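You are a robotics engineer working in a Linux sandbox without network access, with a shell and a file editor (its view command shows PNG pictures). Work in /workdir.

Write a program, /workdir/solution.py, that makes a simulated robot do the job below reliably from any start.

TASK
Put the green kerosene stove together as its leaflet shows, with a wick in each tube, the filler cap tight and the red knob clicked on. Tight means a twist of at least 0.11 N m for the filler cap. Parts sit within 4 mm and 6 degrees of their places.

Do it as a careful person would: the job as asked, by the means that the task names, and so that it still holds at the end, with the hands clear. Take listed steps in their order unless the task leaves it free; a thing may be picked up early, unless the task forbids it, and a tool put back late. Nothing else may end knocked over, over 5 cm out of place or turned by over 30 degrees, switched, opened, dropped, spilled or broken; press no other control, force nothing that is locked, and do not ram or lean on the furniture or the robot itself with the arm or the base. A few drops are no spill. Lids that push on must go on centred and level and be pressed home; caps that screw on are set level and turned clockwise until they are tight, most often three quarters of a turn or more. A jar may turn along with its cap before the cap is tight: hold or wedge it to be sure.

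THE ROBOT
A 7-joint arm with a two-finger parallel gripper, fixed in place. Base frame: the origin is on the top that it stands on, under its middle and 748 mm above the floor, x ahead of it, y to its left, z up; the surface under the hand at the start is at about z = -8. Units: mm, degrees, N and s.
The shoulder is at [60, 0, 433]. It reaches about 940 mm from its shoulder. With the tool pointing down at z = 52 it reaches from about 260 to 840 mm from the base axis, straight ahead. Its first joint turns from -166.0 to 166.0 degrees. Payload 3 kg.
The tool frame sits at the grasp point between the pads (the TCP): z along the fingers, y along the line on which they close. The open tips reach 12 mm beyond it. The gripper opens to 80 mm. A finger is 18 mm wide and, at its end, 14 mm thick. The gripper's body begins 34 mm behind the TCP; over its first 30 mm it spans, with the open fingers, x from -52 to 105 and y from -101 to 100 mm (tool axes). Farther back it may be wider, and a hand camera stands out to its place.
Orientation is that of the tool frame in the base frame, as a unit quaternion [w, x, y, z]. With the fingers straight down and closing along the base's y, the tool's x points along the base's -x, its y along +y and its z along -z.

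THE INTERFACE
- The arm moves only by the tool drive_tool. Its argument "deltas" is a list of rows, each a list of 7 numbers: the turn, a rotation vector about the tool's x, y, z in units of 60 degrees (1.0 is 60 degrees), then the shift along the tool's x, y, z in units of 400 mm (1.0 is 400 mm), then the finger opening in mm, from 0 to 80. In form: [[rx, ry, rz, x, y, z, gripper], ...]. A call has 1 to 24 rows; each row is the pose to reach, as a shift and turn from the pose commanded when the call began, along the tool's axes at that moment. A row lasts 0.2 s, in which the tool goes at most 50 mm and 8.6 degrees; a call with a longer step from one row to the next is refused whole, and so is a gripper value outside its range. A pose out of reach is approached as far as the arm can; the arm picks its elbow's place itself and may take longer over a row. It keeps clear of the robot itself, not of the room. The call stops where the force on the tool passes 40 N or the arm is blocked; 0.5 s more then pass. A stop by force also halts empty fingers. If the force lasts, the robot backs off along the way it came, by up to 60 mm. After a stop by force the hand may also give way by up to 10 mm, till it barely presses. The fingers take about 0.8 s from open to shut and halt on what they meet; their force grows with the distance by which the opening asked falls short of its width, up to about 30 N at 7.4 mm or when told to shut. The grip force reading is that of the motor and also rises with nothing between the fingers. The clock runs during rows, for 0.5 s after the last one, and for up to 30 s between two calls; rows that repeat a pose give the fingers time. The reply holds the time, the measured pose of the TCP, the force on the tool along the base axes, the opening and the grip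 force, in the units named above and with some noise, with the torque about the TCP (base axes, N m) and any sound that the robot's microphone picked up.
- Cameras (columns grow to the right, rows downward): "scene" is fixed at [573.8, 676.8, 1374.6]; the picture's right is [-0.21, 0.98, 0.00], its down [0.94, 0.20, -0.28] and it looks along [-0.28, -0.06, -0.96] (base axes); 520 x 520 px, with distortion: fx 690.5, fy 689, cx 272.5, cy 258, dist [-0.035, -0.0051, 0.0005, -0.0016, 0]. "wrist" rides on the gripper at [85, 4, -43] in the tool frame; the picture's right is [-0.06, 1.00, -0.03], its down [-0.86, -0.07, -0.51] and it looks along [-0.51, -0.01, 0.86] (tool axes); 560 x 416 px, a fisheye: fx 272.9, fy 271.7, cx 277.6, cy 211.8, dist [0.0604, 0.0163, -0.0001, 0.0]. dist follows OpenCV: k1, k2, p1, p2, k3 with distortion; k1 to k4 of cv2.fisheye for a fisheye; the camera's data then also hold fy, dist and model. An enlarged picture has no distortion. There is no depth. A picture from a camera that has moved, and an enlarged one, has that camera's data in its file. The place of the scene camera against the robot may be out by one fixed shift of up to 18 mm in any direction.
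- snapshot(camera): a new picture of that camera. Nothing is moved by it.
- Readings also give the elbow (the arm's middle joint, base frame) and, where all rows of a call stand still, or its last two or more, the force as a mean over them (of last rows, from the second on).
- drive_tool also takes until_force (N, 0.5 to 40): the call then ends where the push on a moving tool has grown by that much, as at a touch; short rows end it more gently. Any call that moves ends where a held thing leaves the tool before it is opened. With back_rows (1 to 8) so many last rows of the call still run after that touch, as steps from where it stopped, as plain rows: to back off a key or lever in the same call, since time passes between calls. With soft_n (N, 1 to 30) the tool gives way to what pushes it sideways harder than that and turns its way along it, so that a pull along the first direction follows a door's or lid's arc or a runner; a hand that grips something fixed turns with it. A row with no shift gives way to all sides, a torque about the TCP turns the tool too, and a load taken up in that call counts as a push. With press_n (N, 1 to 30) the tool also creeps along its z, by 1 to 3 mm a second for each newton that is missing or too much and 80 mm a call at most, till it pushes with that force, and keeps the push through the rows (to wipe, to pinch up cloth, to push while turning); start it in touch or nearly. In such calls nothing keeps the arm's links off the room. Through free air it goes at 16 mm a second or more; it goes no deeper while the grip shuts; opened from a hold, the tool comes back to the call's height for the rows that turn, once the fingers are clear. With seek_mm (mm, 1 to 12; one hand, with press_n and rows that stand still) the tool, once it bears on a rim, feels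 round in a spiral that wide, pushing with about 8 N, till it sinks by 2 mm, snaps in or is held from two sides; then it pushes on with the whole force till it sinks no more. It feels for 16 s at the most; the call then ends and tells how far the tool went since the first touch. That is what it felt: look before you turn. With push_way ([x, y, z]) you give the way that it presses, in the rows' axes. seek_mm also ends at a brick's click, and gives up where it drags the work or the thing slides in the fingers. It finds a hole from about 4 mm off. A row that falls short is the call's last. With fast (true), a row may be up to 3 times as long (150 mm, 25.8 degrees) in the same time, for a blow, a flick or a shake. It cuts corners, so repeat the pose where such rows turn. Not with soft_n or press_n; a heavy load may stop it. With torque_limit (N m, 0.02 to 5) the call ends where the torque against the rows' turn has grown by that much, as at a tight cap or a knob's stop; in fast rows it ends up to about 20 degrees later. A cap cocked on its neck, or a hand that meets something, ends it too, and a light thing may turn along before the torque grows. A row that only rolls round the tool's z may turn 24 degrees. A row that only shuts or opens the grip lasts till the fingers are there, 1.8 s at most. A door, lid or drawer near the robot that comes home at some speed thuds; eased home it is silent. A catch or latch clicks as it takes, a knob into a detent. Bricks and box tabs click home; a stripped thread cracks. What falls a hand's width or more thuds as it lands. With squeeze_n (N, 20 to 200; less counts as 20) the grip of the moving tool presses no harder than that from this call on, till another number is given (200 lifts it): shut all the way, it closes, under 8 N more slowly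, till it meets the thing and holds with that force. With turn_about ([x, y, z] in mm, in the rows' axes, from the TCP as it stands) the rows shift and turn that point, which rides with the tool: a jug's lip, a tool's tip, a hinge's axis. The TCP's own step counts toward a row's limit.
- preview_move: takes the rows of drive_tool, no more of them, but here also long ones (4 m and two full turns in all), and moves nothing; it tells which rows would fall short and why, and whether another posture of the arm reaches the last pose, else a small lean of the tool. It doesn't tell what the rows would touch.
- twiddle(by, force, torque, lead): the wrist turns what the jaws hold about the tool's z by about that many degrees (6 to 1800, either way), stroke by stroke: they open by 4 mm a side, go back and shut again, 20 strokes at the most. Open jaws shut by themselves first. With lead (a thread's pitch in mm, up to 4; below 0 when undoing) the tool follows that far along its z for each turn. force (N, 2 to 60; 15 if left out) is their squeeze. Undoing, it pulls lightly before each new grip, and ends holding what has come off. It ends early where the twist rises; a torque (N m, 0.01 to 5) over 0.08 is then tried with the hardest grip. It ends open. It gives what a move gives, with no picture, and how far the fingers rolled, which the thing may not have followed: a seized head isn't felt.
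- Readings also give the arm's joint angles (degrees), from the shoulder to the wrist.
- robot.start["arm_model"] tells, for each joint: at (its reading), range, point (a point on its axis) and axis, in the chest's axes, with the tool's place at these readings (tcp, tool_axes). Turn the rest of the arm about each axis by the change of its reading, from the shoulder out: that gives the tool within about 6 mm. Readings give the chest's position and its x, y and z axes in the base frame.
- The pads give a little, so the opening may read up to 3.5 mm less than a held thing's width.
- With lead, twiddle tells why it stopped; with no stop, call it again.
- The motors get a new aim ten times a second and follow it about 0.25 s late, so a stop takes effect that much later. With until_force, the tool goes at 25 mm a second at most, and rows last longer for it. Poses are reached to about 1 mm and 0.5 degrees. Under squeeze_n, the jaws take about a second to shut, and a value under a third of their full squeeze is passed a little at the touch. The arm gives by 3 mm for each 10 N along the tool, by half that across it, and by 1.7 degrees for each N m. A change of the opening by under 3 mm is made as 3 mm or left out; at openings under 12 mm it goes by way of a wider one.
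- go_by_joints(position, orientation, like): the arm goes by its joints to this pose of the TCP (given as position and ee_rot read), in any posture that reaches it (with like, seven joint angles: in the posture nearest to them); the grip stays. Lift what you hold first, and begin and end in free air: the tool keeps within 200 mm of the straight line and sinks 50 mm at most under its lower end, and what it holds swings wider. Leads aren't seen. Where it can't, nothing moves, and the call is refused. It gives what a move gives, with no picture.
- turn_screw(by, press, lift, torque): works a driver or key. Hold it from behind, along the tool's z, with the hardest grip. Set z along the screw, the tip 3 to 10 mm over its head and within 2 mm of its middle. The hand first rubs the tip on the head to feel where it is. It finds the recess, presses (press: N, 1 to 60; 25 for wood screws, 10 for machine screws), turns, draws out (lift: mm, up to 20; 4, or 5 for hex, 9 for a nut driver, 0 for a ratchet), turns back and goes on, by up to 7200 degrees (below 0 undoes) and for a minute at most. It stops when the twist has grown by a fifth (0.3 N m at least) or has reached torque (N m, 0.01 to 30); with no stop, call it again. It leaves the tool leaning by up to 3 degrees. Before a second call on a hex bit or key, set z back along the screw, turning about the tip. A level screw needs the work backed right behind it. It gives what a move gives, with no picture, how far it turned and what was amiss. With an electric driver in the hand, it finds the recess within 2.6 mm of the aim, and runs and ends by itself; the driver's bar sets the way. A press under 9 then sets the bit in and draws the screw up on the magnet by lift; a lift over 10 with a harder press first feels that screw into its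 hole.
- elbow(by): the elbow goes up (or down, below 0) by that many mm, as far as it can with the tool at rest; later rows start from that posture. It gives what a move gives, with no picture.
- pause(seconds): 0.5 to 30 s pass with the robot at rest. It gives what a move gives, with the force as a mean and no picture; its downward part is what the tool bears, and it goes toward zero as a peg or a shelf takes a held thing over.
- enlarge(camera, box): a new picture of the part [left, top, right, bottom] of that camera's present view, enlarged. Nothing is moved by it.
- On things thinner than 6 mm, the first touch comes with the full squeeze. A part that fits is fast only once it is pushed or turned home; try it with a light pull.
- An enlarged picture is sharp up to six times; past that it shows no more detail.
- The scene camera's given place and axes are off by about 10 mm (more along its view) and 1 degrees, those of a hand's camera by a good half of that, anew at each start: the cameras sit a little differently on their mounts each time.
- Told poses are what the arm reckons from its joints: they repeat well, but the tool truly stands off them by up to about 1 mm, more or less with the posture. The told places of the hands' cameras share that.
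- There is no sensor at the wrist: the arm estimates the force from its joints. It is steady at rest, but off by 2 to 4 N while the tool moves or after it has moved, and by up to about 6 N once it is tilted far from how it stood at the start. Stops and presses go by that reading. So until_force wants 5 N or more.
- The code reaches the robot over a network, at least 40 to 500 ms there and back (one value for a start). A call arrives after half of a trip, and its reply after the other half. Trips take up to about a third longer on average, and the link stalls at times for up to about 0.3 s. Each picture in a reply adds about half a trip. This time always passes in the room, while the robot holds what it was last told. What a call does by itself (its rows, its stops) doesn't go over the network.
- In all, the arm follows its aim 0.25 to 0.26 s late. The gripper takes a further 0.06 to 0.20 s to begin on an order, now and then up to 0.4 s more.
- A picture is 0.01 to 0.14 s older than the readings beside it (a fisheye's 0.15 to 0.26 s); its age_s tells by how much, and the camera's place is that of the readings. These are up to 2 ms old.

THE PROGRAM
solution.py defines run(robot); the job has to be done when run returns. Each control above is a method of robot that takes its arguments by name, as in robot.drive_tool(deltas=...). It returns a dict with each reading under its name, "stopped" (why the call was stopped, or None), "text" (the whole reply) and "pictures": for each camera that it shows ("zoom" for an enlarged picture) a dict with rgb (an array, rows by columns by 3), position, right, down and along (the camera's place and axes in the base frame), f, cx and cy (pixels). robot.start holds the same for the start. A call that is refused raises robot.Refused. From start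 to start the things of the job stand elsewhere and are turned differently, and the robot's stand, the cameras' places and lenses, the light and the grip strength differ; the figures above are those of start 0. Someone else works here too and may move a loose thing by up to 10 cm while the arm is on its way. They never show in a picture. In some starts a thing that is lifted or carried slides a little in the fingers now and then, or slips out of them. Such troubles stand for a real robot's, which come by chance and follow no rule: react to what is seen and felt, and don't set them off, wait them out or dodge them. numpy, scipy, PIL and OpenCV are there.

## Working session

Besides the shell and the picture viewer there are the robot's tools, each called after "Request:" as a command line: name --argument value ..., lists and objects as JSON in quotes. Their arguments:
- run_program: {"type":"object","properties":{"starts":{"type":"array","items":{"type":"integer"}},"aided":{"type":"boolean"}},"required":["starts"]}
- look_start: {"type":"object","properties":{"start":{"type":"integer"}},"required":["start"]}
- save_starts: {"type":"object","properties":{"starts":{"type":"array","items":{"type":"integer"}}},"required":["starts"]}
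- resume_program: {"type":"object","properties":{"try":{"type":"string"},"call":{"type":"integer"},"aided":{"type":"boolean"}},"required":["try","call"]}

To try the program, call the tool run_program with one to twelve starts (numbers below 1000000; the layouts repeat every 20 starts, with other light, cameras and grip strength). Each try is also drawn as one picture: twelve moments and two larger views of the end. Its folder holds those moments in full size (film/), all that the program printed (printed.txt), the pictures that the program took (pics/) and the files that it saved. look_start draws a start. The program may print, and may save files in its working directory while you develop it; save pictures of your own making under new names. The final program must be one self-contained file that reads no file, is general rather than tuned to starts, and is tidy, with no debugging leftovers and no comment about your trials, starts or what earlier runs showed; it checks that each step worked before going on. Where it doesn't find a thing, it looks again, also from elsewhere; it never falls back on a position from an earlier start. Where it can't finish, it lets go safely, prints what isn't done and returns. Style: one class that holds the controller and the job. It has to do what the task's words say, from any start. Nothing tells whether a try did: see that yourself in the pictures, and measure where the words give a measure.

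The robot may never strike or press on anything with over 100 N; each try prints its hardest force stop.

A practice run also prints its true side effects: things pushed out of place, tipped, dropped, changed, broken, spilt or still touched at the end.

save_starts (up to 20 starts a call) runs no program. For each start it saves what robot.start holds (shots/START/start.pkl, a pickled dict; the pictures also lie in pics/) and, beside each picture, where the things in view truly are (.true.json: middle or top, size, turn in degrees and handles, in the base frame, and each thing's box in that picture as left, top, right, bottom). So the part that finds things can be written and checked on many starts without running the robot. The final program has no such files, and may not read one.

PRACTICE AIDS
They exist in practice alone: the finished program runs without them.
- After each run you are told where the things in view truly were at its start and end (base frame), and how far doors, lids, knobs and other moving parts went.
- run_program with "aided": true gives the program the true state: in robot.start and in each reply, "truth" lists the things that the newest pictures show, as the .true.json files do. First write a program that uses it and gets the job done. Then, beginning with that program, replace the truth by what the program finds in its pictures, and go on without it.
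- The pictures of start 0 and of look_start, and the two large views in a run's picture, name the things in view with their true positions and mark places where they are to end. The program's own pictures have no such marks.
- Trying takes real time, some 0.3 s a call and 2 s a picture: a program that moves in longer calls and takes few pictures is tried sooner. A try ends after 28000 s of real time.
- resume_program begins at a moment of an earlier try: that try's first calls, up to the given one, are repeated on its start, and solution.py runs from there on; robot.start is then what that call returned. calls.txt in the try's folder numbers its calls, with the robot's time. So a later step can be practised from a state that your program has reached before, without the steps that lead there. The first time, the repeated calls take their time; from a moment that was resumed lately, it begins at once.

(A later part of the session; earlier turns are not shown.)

Request:
run_program --starts '[312,303,302,304,310,313,314,315,316,317,318,319]' --aided true

```text
start 312: the program ran to its end; ended at 1008 s after 385 calls; force stops 0; side effects: none; picture: runs/036_start312/film.png
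truly, at the start (base frame, mm): stove tank middle [405.0, 304.0, 55.0], turned 70.0 degrees; stove wick middle [496.0, 474.0, 30.0], turned 61.0 degrees; stove wick middle [455.0, 483.0, 30.0], turned -8.0 degrees; stove wick middle [505.0, 515.0, 30.0], turned -162.0 degrees; stove wick middle [464.0, 524.0, 30.0], turned 86.0 degrees; stove wick middle [514.0, 556.0, 30.0], turned 7.0 degrees; stove wick middle [474.0, 565.0, 30.0], turned 66.0 degrees; inner flame sleeve middle [501.0, 635.0, 39.0], turned 89.0 degrees; outer flame sleeve middle [334.0, 497.0, 47.0], turned 60.0 degrees; flame spreader middle [596.0, -12.0, 11.0], turned 10.0 degrees; heat shield middle [335.0, 684.0, 54.0], turned 106.0 degrees; pot stand middle [385.0, 73.0, 68.0], turned -109.0 degrees; filler cap middle [577.0, 315.0, 5.0], turned -74.0 degrees; wick knob middle [559.0, 218.0, 6.0], turned -57.0 degrees; stove leaflet middle [134.0, 446.0, 124.0], turned 92.0 degrees; wick holder middle [485.0, 520.0, 10.0], turned 77.0 degrees
truly, at the end (base frame, mm): stove tank middle [405.0, 305.0, 55.0], turned 70.0 degrees; stove wick middle [371.0, 299.0, 108.0], turned 40.0 degrees; stove wick middle [427.0, 278.0, 108.0], turned 2.0 degrees; stove wick middle [417.0, 337.0, 108.0], turned 179.0 degrees; stove wick middle [393.0, 273.0, 108.0], turned -12.0 degrees; stove wick middle [439.0, 311.0, 108.0], turned 66.0 degrees; inner flame sleeve middle [406.0, 304.0, 123.0], turned 70.0 degrees; outer flame sleeve middle [405.0, 304.0, 118.0], turned 36.0 degrees; flame spreader middle [405.0, 304.0, 170.0], turned 50.0 degrees; heat shield middle [405.0, 305.0, 114.0], turned 115.0 degrees; pot stand middle [405.0, 304.0, 128.0], turned -50.0 degrees; filler cap middle [486.0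, 276.0, 68.0], turned -83.0 degrees; stove leaflet middle [134.0, 446.0, 124.0], turned 92.0 degrees; wick holder middle [485.0, 519.0, 10.0], turned 77.0 degrees
The stove is put together.

start 303: the program ran to its end; ended at 1029 s after 422 calls; force stops 0; side effects: none; picture: runs/036_start303/film.png
truly, at the start (base frame, mm): stove tank middle [423.0, 318.0, 48.0], turned 104.0 degrees; stove wick middle [525.0, 508.0, 24.0], turned -134.0 degrees; stove wick middle [484.0, 503.0, 24.0], turned 27.0 degrees; stove wick middle [520.0, 549.0, 24.0], turned 96.0 degrees; stove wick middle [479.0, 544.0, 24.0], turned -162.0 degrees; stove wick middle [515.0, 590.0, 24.0], turned 13.0 degrees; stove wick middle [474.0, 585.0, 24.0], turned -156.0 degrees; inner flame sleeve middle [536.0, 693.0, 33.0], turned -18.0 degrees; outer flame sleeve middle [395.0, 531.0, 40.0], turned -80.0 degrees; flame spreader middle [576.0, 49.0, 5.0], turned 64.0 degrees; heat shield middle [363.0, 662.0, 48.0], turned 96.0 degrees; pot stand middle [378.0, 46.0, 62.0], turned 177.0 degrees; filler cap middle [603.0, 311.0, -1.0], turned 71.0 degrees; wick knob middle [574.0, 146.0, 0.0], turned -151.0 degrees; plunger middle [480.0, -135.0, 50.0], turned 62.0 degrees; barrel lid middle [553.0, -124.0, 0.0], turned 124.0 degrees
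truly, at the end (base frame, mm): stove tank middle [416.0, 318.0, 48.0], turned 102.0 degrees; stove wick middle [384.0, 329.0, 101.0], turned 138.0 degrees; stove wick middle [423.0, 285.0, 101.0], turned 9.0 degrees; stove wick middle [409.0, 352.0, 101.0], turned 58.0 degrees; stove wick middle [448.0, 308.0, 101.0], turned 100.0 degrees; stove wick middle [391.0, 296.0, 101.0], turned -86.0 degrees; inner flame sleeve middle [416.0, 318.0, 116.0], turned -126.0 degrees; outer flame sleeve middle [416.0, 319.0, 112.0], turned -68.0 degrees; flame spreader middle [417.0, 319.0, 163.0], turned 26.0 degrees; heat shield middle [416.0, 319.0, 107.0], turned 88.0 degrees; pot stand middle [416.0, 318.0, 121.0], turned -137.0 degrees; filler cap middle [499.0, 336.0, 62.0], turned -138.0 degrees; wick knob middle [358.0, 382.0, 66.0], turned -111.0 degrees; stove leaflet middle [175.0, 458.0, 118.0], turned 94.0 degrees; wick holder middle [499.0, 546.0, 4.0], turned 97.0 degrees
The stove is put together.

start 302: the program ran to its end; ended at 1045 s after 446 calls; force stops 0; side effects: none; picture: runs/036_start302/film.png
truly, at the start (base frame, mm): stove tank middle [86.0, 523.0, 55.0], turned 135.0 degrees; stove wick middle [80.0, 747.0, 30.0], turned 105.0 degrees; stove wick middle [52.0, 716.0, 30.0], turned 22.0 degrees; stove wick middle [49.0, 776.0, 30.0], turned 102.0 degrees; stove wick middle [21.0, 745.0, 30.0], turned 65.0 degrees; stove wick middle [19.0, 805.0, 30.0], turned -147.0 degrees; stove wick middle [-10.0, 774.0, 30.0], turned -26.0 degrees; inner flame sleeve middle [-130.0, 790.0, 39.0], turned -99.0 degrees; outer flame sleeve middle [-233.0, 744.0, 47.0], turned -140.0 degrees; flame spreader middle [404.0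, 331.0, 11.0], turned 177.0 degrees; heat shield middle [-129.0, 613.0, 55.0], turned -52.0 degrees; pot stand middle [196.0, 247.0, 69.0], turned 161.0 degrees; filler cap middle [242.0, 474.0, 5.0], turned -92.0 degrees; wick knob middle [365.0, 456.0, 6.0], turned -44.0 degrees; stove leaflet middle [-233.0, 445.0, 129.0], turned 135.0 degrees
truly, at the end (base frame, mm): stove tank middle [86.0, 524.0, 55.0], turned 134.0 degrees; stove wick middle [62.0, 549.0, 108.0], turned 110.0 degrees; stove wick middle [53.0, 515.0, 108.0], turned -3.0 degrees; stove wick middle [110.0, 499.0, 108.0], turned 116.0 degrees; stove wick middle [77.0, 490.0, 108.0], turned 45.0 degrees; stove wick middle [120.0, 532.0, 108.0], turned -121.0 degrees; inner flame sleeve middle [86.0, 523.0, 124.0], turned -111.0 degrees; outer flame sleeve middle [86.0, 523.0, 119.0], turned -162.0 degrees; flame spreader middle [86.0, 523.0, 171.0], turned -146.0 degrees; heat shield middle [85.0, 524.0, 115.0], turned -117.0 degrees; pot stand middle [86.0, 523.0, 129.0], turned 134.0 degrees; filler cap middle [148.0, 584.0, 68.0], turned 161.0 degrees; wick knob middle [2.0, 547.0, 72.0], turned 3.0 degrees; stove leaflet middle [-233.0, 445.0, 129.0], turned 135.0 degrees; wick holder middle [35.0, 761.0, 10.0], turned 137.0 degrees
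spreader: it isn't where it was
The stove is put together.

start 304: the program ran to its end; ended at 943 s after 402 calls; force stops 0; side effects: none; picture: runs/036_start304/film.png
truly, at the start (base frame, mm): stove tank middle [118.0, 447.0, 48.0], turned 129.0 degrees; stove wick middle [222.0, 583.0, 24.0], turned 50.0 degrees; stove wick middle [195.0, 555.0, 24.0], turned 178.0 degrees; stove wick middle [195.0, 610.0, 24.0], turned -41.0 degrees; stove wick middle [167.0, 582.0, 24.0], turned -174.0 degrees; stove wick middle [167.0, 638.0, 24.0], turned -155.0 degrees; stove wick middle [139.0, 610.0, 24.0], turned -169.0 degrees; inner flame sleeve middle [37.0, 722.0, 33.0], turned 31.0 degrees; outer flame sleeve middle [-132.0, 699.0, 40.0], turned 107.0 degrees; flame spreader middle [421.0, 326.0, 7.0], turned 113.0 degrees; heat shield middle [288.0, 224.0, 47.0], turned 129.0 degrees; pot stand middle [-20.0, 600.0, 60.0], turned 160.0 degrees; filler cap middle [545.0, 226.0, 1.0], turned 22.0 degrees; wick knob middle [289.0, 477.0, 2.0], turned 35.0 degrees; press barrel middle [449.0, 57.0, 42.0], turned 157.0 degrees; barrel lid middle [477.0, 158.0, 3.0], turned 145.0 degrees
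truly, at the end (base frame, mm): stove tank middle [119.0, 448.0, 48.0], turned 129.0 degrees; stove wick middle [150.0, 452.0, 97.0], turned -175.0 degrees; stove wick middle [107.0, 418.0, 97.0], turned -33.0 degrees; stove wick middle [87.0, 443.0, 97.0], turned 133.0 degrees; stove wick middle [139.0, 423.0, 97.0], turned 159.0 degrees; inner flame sleeve middle [120.0, 448.0, 111.0], turned 89.0 degrees; outer flame sleeve middle [118.0, 447.0, 107.0], turned 54.0 degrees; flame spreader middle [121.0, 448.0, 156.0], turned 152.0 degrees; heat shield middle [118.0, 448.0, 103.0], turned 174.0 degrees; pot stand middle [119.0, 448.0, 116.0], turned 128.0 degrees; filler cap middle [181.0, 498.0, 60.0], turned 95.0 degrees; wick knob middle [43.0, 477.0, 64.0], turned -5.0 degrees; wick holder middle [181.0, 596.0, 6.0], turned 135.0 degrees; stove leaflet middle [-169.0, 401.0, 122.0], turned 131.0 degrees
heat shield: the hand met something on its way down
The stove is put together.

start 310: the program ran to its end; ended at 930 s after 385 calls; force stops 0; side effects: none; picture: runs/036_start310/film.png
truly, at the start (base frame, mm): stove tank middle [415.0, 298.0, 49.0], turned 99.0 degrees; stove wick middle [562.0, 485.0, 25.0], turned -165.0 degrees; stove wick middle [524.0, 477.0, 25.0], turned -122.0 degrees; stove wick middle [554.0, 523.0, 25.0], turned 91.0 degrees; stove wick middle [516.0, 515.0, 25.0], turned 4.0 degrees; stove wick middle [547.0, 561.0, 25.0], turned -168.0 degrees; stove wick middle [509.0, 553.0, 25.0], turned -88.0 degrees; inner flame sleeve middle [501.0, 633.0, 34.0], turned 25.0 degrees; outer flame sleeve middle [303.0, 662.0, 41.0], turned 31.0 degrees; flame spreader middle [536.0, -49.0, 8.0],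 turned -42.0 degrees; heat shield middle [335.0, 24.0, 48.0], turned 9.0 degrees; pot stand middle [364.0, 508.0, 61.0], turned 94.0 degrees; filler cap middle [556.0, 129.0, 2.0], turned 19.0 degrees; wick knob middle [558.0, 177.0, 3.0], turned -103.0 degrees; stove leaflet middle [122.0, 418.0, 125.0], turned 94.0 degrees; wick holder middle [535.0, 519.0, 7.0], turned 101.0 degrees
truly, at the end (base frame, mm): stove tank middle [415.0, 299.0, 49.0], turned 100.0 degrees; stove wick middle [420.0, 268.0, 98.0], turned -142.0 degrees; stove wick middle [384.0, 310.0, 98.0], turned 66.0 degrees; stove wick middle [445.0, 288.0, 98.0], turned -86.0 degrees; stove wick middle [390.0, 279.0, 98.0], turned 141.0 degrees; inner flame sleeve middle [415.0, 300.0, 112.0], turned -56.0 degrees; outer flame sleeve middle [414.0, 300.0, 108.0], turned -7.0 degrees; flame spreader middle [415.0, 299.0, 156.0], turned 9.0 degrees; heat shield middle [415.0, 300.0, 104.0], turned 73.0 degrees; pot stand middle [415.0, 299.0, 117.0], turned 99.0 degrees; filler cap middle [493.0, 312.0, 61.0], turned 12.0 degrees; stove leaflet middle [122.0, 418.0, 125.0], turned 94.0 degrees; wick holder middle [535.0, 519.0, 7.0], turned 101.0 degrees
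The stove is put together.

start 313: the program ran to its end; ended at 1079 s after 424 calls; force stops 0; side effects: none; picture: runs/036_start313/film.png
truly, at the start (base frame, mm): stove tank middle [451.0, 460.0, 53.0], turned 138.0 degrees; stove wick middle [408.0, 675.0, 28.0], turned -165.0 degrees; stove wick middle [380.0, 644.0, 28.0], turned 138.0 degrees; stove wick middle [376.0, 704.0, 28.0], turned -53.0 degrees; stove wick middle [348.0, 672.0, 28.0], turned -21.0 degrees; stove wick middle [345.0, 732.0, 28.0], turned -28.0 degrees; stove wick middle [316.0, 700.0, 28.0], turned -100.0 degrees; inner flame sleeve middle [301.0, 780.0, 37.0], turned 57.0 degrees; outer flame sleeve middle [96.0, 698.0, 45.0], turned 6.0 degrees; flame spreader middle [706.0, 289.0, 8.0], turned -43.0 degrees; heat shield middle [233.0, 555.0, 52.0], turned 102.0 degrees; pot stand middle [553.0, 177.0, 66.0], turned 120.0 degrees; filler cap middle [530.0, 582.0, 2.0], turned -33.0 degrees; wick knob middle [584.0, 371.0, 3.0], turned -155.0 degrees; stove leaflet middle [153.0, 343.0, 123.0], turned 128.0 degrees; wick holder middle [362.0, 688.0, 7.0], turned 138.0 degrees
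truly, at the end (base frame, mm): stove tank middle [443.0, 459.0, 53.0], turned 138.0 degrees; stove wick middle [436.0, 424.0, 106.0], turned 172.0 degrees; stove wick middle [477.0, 470.0, 106.0], turned -75.0 degrees; stove wick middle [411.0, 447.0, 106.0], turned -28.0 degrees; stove wick middle [469.0, 435.0, 106.0], turned -132.0 degrees; inner flame sleeve middle [444.0, 459.0, 122.0], turned 54.0 degrees; outer flame sleeve middle [444.0, 458.0, 118.0], turned -15.0 degrees; flame spreader middle [444.0, 459.0, 170.0], turned -114.0 degrees; heat shield middle [444.0, 458.0, 113.0], turned 90.0 degrees; pot stand middle [444.0, 458.0, 127.0], turned 138.0 degrees; filler cap middle [502.0, 523.0, 66.0], turned 154.0 degrees; wick knob middle [357.0, 477.0, 70.0], turned -117.0 degrees; stove leaflet middle [153.0, 343.0, 123.0], turned 128.0 degrees; wick holder middle [362.0, 688.0, 7.0], turned 138.0 degrees
The stove is put together.

start 314: the program ran to its end; ended at 3795 s after 1148 calls; force stops 0; side effects: none; picture: runs/036_start314/film.png
truly, at the start (base frame, mm): stove tank middle [453.0, -123.0, 60.0], turned 70.0 degrees; stove wick middle [669.0, -14.0, 34.0], turned 99.0 degrees; stove wick middle [638.0, 16.0, 34.0], turned 87.0 degrees; stove wick middle [700.0, 17.0, 34.0], turned -6.0 degrees; stove wick middle [669.0, 47.0, 34.0], turned 118.0 degrees; stove wick middle [731.0, 48.0, 34.0], turned 46.0 degrees; stove wick middle [700.0, 78.0, 34.0], turned -47.0 degrees; inner flame sleeve middle [833.0, 134.0, 44.0], turned -53.0 degrees; outer flame sleeve middle [730.0, 191.0, 52.0], turned -71.0 degrees; flame spreader middle [381.0, -406.0, 14.0], turned 61.0 degrees; heat shield middle [576.0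, 100.0, 59.0], turned -114.0 degrees; pot stand middle [244.0, -252.0, 74.0], turned 55.0 degrees; filler cap middle [291.0, -83.0, 8.0], turned 53.0 degrees; wick knob middle [436.0, -311.0, 9.0], turned -137.0 degrees; wick holder middle [684.0, 32.0, 13.0], turned 45.0 degrees; stove leaflet middle [409.0, 236.0, 123.0], turned 57.0 degrees
truly, at the end (base frame, mm): stove tank middle [453.0, -123.0, 60.0], turned 70.0 degrees; stove wick middle [467.0, -89.0, 115.0], turned 59.0 degrees; stove wick middle [442.0, -156.0, 115.0], turned 47.0 degrees; inner flame sleeve middle [454.0, -123.0, 131.0], turned -134.0 degrees; outer flame sleeve middle [454.0, -124.0, 126.0], turned -90.0 degrees; flame spreader middle [453.0, -123.0, 180.0], turned 91.0 degrees; heat shield middle [454.0, -123.0, 122.0], turned -143.0 degrees; pot stand middle [600.0, 263.0, 88.0], turned 81.0 degrees; filler cap middle [537.0, -154.0, 74.0], turned 67.0 degrees; wick knob middle [438.0, -34.0, 78.0], turned -127.0 degrees; stove leaflet middle [406.0, 237.0, 123.0], turned 58.0 degrees; wick holder middle [684.0, 32.0, 13.0], turned 45.0 degrees
red knob: the hand met something on its way down
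pot stand: it isn't where it was
pot stand: it was not found
pot stand: it was not found
pot stand: it was not found
pot stand: it was not found
pot stand: it was not found
Stopped: the pot stand could not be put on. Not done: pot stand

start 315: the program ran to its end; ended at 1592 s after 544 calls; force stops 0; side effects: none; picture: runs/036_start315/film.png
truly, at the start (base frame, mm): stove tank middle [141.0, 481.0, 50.0], turned 122.0 degrees; stove wick middle [96.0, 753.0, 24.0], turned 82.0 degrees; stove wick middle [84.0, 712.0, 24.0], turned 8.0 degrees; stove wick middle [55.0, 764.0, 24.0], turned 123.0 degrees; stove wick middle [43.0, 723.0, 24.0], turned -45.0 degrees; stove wick middle [13.0, 776.0, 24.0], turned -41.0 degrees; stove wick middle [2.0, 735.0, 24.0], turned 154.0 degrees; inner flame sleeve middle [-120.0, 772.0, 34.0], turned 30.0 degrees; outer flame sleeve middle [-182.0, 681.0, 42.0], turned 151.0 degrees; flame spreader middle [309.0, 376.0, 5.0], turned 173.0 degrees; heat shield middle [-28.0, 614.0, 49.0], turned 121.0 degrees; pot stand middle [242.0, 226.0, 64.0], turned 40.0 degrees; filler cap middle [316.0, 560.0, -1.0], turned 143.0 degrees; wick knob middle [255.0, 629.0, 0.0], turned -128.0 degrees; stove leaflet middle [-164.0, 411.0, 117.0], turned 140.0 degrees; wick holder middle [49.0, 744.0, 4.0], turned 164.0 degrees
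truly, at the end (base frame, mm): stove tank middle [91.0, 472.0, 50.0], turned 122.0 degrees; stove wick middle [96.0, 753.0, 24.0], turned 82.0 degrees; stove wick middle [84.0, 712.0, 24.0], turned 8.0 degrees; stove wick middle [55.0, 764.0, 24.0], turned 123.0 degrees; stove wick middle [43.0, 723.0, 24.0], turned -45.0 degrees; stove wick middle [13.0, 776.0, 24.0], turned -41.0 degrees; stove wick middle [2.0, 735.0, 24.0], turned 154.0 degrees; inner flame sleeve middle [-120.0, 772.0, 34.0], turned 30.0 degrees; outer flame sleeve middle [-182.0, 681.0, 42.0], turned 151.0 degrees; flame spreader middle [309.0, 376.0, 5.0], turned 173.0 degrees; heat shield middle [-28.0, 614.0, 49.0], turned 121.0 degrees; pot stand middle [242.0, 226.0, 64.0], turned 40.0 degrees; filler cap middle [12.0, 513.0, 67.0], turned -55.0 degrees; wick knob middle [255.0, 629.0, 0.0], turned -128.0 degrees; stove leaflet middle [-164.0, 411.0, 117.0], turned 140.0 degrees; wick holder middle [49.0, 744.0, 4.0], turned 164.0 degrees
filler cap: the tank isn't where it was
filler cap: the tank has been moved
filler cap: it did not get tight
filler cap: it did not get tight
filler cap: it did not get tight
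filler cap: it did not get tight
Stopped: the filler cap could not be put on. Not done: filler cap, red knob, wick, wick, wick, wick, wick, wick, inner sleeve, spreader, outer sleeve, heat shield, pot stand

start 316: the program ran to its end; ended at 1333 s after 491 calls; force stops 3, the hardest at 105 N; side effects: none; picture: runs/036_start316/film.png
truly, at the start (base frame, mm): stove tank middle [433.0, 219.0, 51.0], turned 100.0 degrees; stove wick middle [452.0, 564.0, 25.0], turned 134.0 degrees; stove wick middle [411.0, 552.0, 25.0], turned 31.0 degrees; stove wick middle [440.0, 606.0, 25.0], turned 31.0 degrees; stove wick middle [399.0, 593.0, 25.0], turned -33.0 degrees; stove wick middle [428.0, 647.0, 25.0], turned -18.0 degrees; stove wick middle [387.0, 635.0, 25.0], turned -17.0 degrees; inner flame sleeve middle [650.0, 586.0, 35.0], turned 142.0 degrees; outer flame sleeve middle [595.0, 497.0, 43.0], turned -46.0 degrees; flame spreader middle [514.0, 25.0, 6.0], turned 163.0 degrees; heat shield middle [428.0, 445.0, 50.0], turned 100.0 degrees; pot stand middle [362.0, -31.0, 65.0], turned 92.0 degrees; filler cap middle [567.0, 65.0, 0.0], turned 170.0 degrees; wick knob middle [515.0, -73.0, 1.0], turned -158.0 degrees; plunger middle [326.0, -164.0, 51.0], turned 34.0 degrees; barrel lid middle [445.0, -191.0, 2.0], turned 29.0 degrees
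truly, at the end (base frame, mm): stove tank middle [435.0, 215.0, 51.0], turned 100.0 degrees; stove wick middle [468.0, 203.0, 105.0], turned 84.0 degrees; stove wick middle [408.0, 193.0, 105.0], turned -90.0 degrees; stove wick middle [441.0, 180.0, 105.0], turned -53.0 degrees; stove wick middle [428.0, 249.0, 105.0], turned -49.0 degrees; stove wick middle [402.0, 227.0, 105.0], turned -97.0 degrees; inner flame sleeve middle [435.0, 214.0, 121.0], turned 142.0 degrees; outer flame sleeve middle [434.0, 214.0, 116.0], turned -76.0 degrees; flame spreader middle [434.0, 214.0, 169.0], turned 73.0 degrees; heat shield middle [435.0, 214.0, 112.0], turned 87.0 degrees; pot stand middle [435.0, 215.0, 126.0], turned 99.0 degrees; filler cap middle [521.0, 230.0, 65.0], turned -132.0 degrees; wick knob middle [378.0, 283.0, 69.0], turned -15.0 degrees; stove leaflet middle [225.0, 435.0, 121.0], turned 85.0 degrees
red knob: it did not go down into its seat
outer sleeve: it isn't where it was
The stove is put together.

start 317: the program ran to its end; ended at 1211 s after 473 calls; force stops 0; side effects: none; picture: runs/036_start317/film.png
truly, at the start (base frame, mm): stove tank middle [530.0, 328.0, 49.0], turned 110.0 degrees; stove wick middle [617.0, 548.0, 23.0], turned -90.0 degrees; stove wick middle [576.0, 538.0, 23.0], turned 55.0 degrees; stove wick middle [607.0, 589.0, 23.0], turned 157.0 degrees; stove wick middle [566.0, 579.0, 23.0], turned -74.0 degrees; stove wick middle [597.0, 630.0, 23.0], turned -26.0 degrees; stove wick middle [556.0, 620.0, 23.0], turned 71.0 degrees; inner flame sleeve middle [474.0, 666.0, 33.0], turned -105.0 degrees; outer flame sleeve middle [385.0, 669.0, 40.0], turned 70.0 degrees; flame spreader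 middle [635.0, 48.0, 4.0], turned -155.0 degrees; heat shield middle [469.0, 517.0, 48.0], turned 95.0 degrees; pot stand middle [398.0, 47.0, 62.0], turned -71.0 degrees; filler cap middle [597.0, 133.0, -2.0], turned -87.0 degrees; wick knob middle [669.0, 348.0, -1.0], turned -124.0 degrees; plunger middle [420.0, -131.0, 54.0], turned 42.0 degrees; press barrel middle [491.0, -229.0, 36.0], turned 53.0 degrees
truly, at the end (base frame, mm): stove tank middle [530.0, 327.0, 49.0], turned 110.0 degrees; stove wick middle [508.0, 300.0, 102.0], turned 25.0 degrees; stove wick middle [496.0, 333.0, 102.0], turned 17.0 degrees; stove wick middle [542.0, 294.0, 102.0], turned -124.0 degrees; stove wick middle [564.0, 321.0, 102.0], turned -50.0 degrees; inner flame sleeve middle [530.0, 327.0, 117.0], turned -85.0 degrees; outer flame sleeve middle [529.0, 327.0, 113.0], turned 90.0 degrees; flame spreader middle [529.0, 327.0, 165.0], turned -125.0 degrees; heat shield middle [530.0, 328.0, 108.0], turned 90.0 degrees; pot stand middle [530.0, 327.0, 122.0], turned -11.0 degrees; filler cap middle [611.0, 357.0, 62.0], turned 170.0 degrees; stove leaflet middle [240.0, 454.0, 121.0], turned 96.0 degrees
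heat shield: it isn't where it was
The stove is put together.

start 318: the program ran to its end; ended at 1090 s after 414 calls; force stops 0; side effects: none; picture: runs/036_start318/film.png
truly, at the start (base frame, mm): stove tank middle [239.0, 478.0, 56.0], turned 142.0 degrees; stove wick middle [215.0, 717.0, 32.0], turned 78.0 degrees; stove wick middle [182.0, 691.0, 32.0], turned -48.0 degrees; stove wick middle [189.0, 749.0, 32.0], turned -146.0 degrees; stove wick middle [156.0, 723.0, 32.0], turned -54.0 degrees; stove wick middle [163.0, 782.0, 32.0], turned 150.0 degrees; stove wick middle [131.0, 756.0, 32.0], turned 89.0 degrees; inner flame sleeve middle [74.0, 819.0, 41.0], turned 24.0 degrees; outer flame sleeve middle [-48.0, 674.0, 49.0], turned 148.0 degrees; flame spreader middle [593.0, 291.0, 13.0], turned 99.0 degrees; heat shield middle [62.0, 608.0, 56.0], turned 122.0 degrees; pot stand middle [403.0, 225.0, 70.0], turned 111.0 degrees; filler cap middle [571.0, 390.0, 7.0], turned -21.0 degrees; wick knob middle [496.0, 348.0, 8.0], turned -118.0 degrees; stove leaflet middle [-43.0, 404.0, 130.0], turned 136.0 degrees; wick holder middle [173.0, 736.0, 12.0], turned 128.0 degrees
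truly, at the end (base frame, mm): stove tank middle [235.0, 476.0, 56.0], turned 144.0 degrees; stove wick middle [231.0, 443.0, 109.0], turned -94.0 degrees; stove wick middle [204.0, 463.0, 109.0], turned -142.0 degrees; stove wick middle [263.0, 456.0, 109.0], turned -150.0 degrees; stove wick middle [267.0, 490.0, 109.0], turned -58.0 degrees; inner flame sleeve middle [235.0, 477.0, 125.0], turned 8.0 degrees; outer flame sleeve middle [235.0, 476.0, 120.0], turned 141.0 degrees; flame spreader middle [235.0, 476.0, 172.0], turned 144.0 degrees; heat shield middle [236.0, 477.0, 116.0], turned 125.0 degrees; pot stand middle [235.0, 476.0, 130.0], turned 144.0 degrees; filler cap middle [286.0, 545.0, 70.0], turned -117.0 degrees; wick knob middle [149.0, 486.0, 74.0], turned -174.0 degrees; stove leaflet middle [-43.0, 404.0, 130.0], turned 136.0 degrees
The stove is put together.

start 319: the program ran to its end; ended at 1336 s after 501 calls; force stops 0; side effects: none; picture: runs/036_start319/film.png
truly, at the start (base frame, mm): stove tank middle [270.0, 481.0, 48.0], turned 145.0 degrees; stove wick middle [193.0, 682.0, 24.0], turned 51.0 degrees; stove wick middle [157.0, 666.0, 24.0], turned 41.0 degrees; stove wick middle [177.0, 718.0, 24.0], turned -113.0 degrees; stove wick middle [141.0, 702.0, 24.0], turned 167.0 degrees; stove wick middle [161.0, 755.0, 24.0], turned -138.0 degrees; stove wick middle [124.0, 738.0, 24.0], turned -120.0 degrees; inner flame sleeve middle [81.0, 803.0, 33.0], turned -55.0 degrees; outer flame sleeve middle [-111.0, 702.0, 40.0], turned 33.0 degrees; flame spreader middle [474.0, 353.0, 6.0], turned 135.0 degrees; heat shield middle [90.0, 593.0, 47.0], turned -168.0 degrees; pot stand middle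 [311.0, 157.0, 60.0], turned 145.0 degrees; filler cap middle [391.0, 404.0, 0.0], turned 53.0 degrees; wick knob middle [480.0, 442.0, 1.0], turned -153.0 degrees; stove leaflet middle [-57.0, 414.0, 123.0], turned 136.0 degrees; wick holder middle [159.0, 710.0, 5.0], turned 114.0 degrees
truly, at the end (base frame, mm): stove tank middle [271.0, 481.0, 48.0], turned 145.0 degrees; stove wick middle [241.0, 468.0, 98.0], turned 112.0 degrees; stove wick middle [300.0, 495.0, 98.0], turned 42.0 degrees; stove wick middle [268.0, 449.0, 98.0], turned 167.0 degrees; stove wick middle [297.0, 463.0, 98.0], turned -174.0 degrees; inner flame sleeve middle [272.0, 482.0, 112.0], turned -49.0 degrees; outer flame sleeve middle [271.0, 482.0, 108.0], turned -4.0 degrees; flame spreader middle [271.0, 481.0, 157.0], turned 160.0 degrees; heat shield middle [271.0, 482.0, 104.0], turned 179.0 degrees; pot stand middle [270.0, 481.0, 117.0], turned -95.0 degrees; filler cap middle [317.0, 548.0, 60.0], turned -160.0 degrees; wick knob middle [189.0, 488.0, 64.0], turned -97.0 degrees; stove leaflet middle [-57.0, 414.0, 123.0], turned 136.0 degrees; wick holder middle [159.0, 710.0, 5.0], turned 114.0 degrees
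wick: it isn't where it was
The stove is put together.
```

```bash
cd /workdir && ls && ls runs | tail -15 && cat dev/mk.sh && cat dev/rs.sh dev/ev.sh dev/sm.sh && wc -l src/*
```

```text
dev
pics
runs
shots
solution.py
src
start0
v
034_start54
034_start58
035_start301
036_start302
036_start303
036_start304
036_start310
036_start312
036_start313
036_start314
036_start315
036_start316
036_start317
036_start318
036_start319
#!/bin/sh
# mk.sh [extra.py]: solution.py with the dev harness;  mk.sh final: clean
cd /workdir
if [ "$1" = final ]; then cat src/[0-9]*.py > solution.py; else cat src/[0-9]*.py dev/tail.py $@ > solution.py; fi
python -m pyflakes solution.py 2>/dev/null | grep -v "redefinition" ; python -c "import ast;ast.parse(open('solution.py').read())"; wc -l solution.py
#!/bin/sh
# rs.sh RUNno: events per start
for d in runs/$1*; do echo "== ${d#runs/} $(grep -n 'RESULT\|!!\|INJECT' $d/dev.txt | grep -v injected | cut -c1-70 | sed 's/!! [a-z ]*: /!/; s/[0-9]*:RESULT ok.*/ok/; s/RESULT //; s/INJECT /+/' | tr '\n' '|')"; done
#!/bin/sh
# ev.sh RUNdir from to: recovery events
sed -n "$2,$3p" runs/$1/dev.txt | grep 'FALLEN\|> plan_grip\|> set_down\|!!\|INJECT\|grip<take\|release<set_down' | sed 's/ el[0-9][-0-9,]* j[-0-9,]*//; s/ Mz [-0-9.]*//; s/ F \[[^]]*\]//; s/FALLEN \[[^]]*\]/FALLEN/; s/  */ /g' | uniq | cut -c1-${W:-120}
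#!/bin/sh
# sm.sh RUN_prefix pattern [B] [A]: compact grep in the logs
grep -n -B${3:-0} -A${4:-0} -- "$2" runs/$1*/dev.txt | sed 's/^runs.[0-9]*_start//; s/.dev.txt//; s/ el[0-9][-0-9,]* j[-0-9,]*//; s/: the force on the tool changed.*/ TOUCH/; s/  */ /g' | cut -c1-${W:-170}
  299 src/1_head.py
  493 src/2_vision.py
  753 src/3_job.py
 1545 total
```

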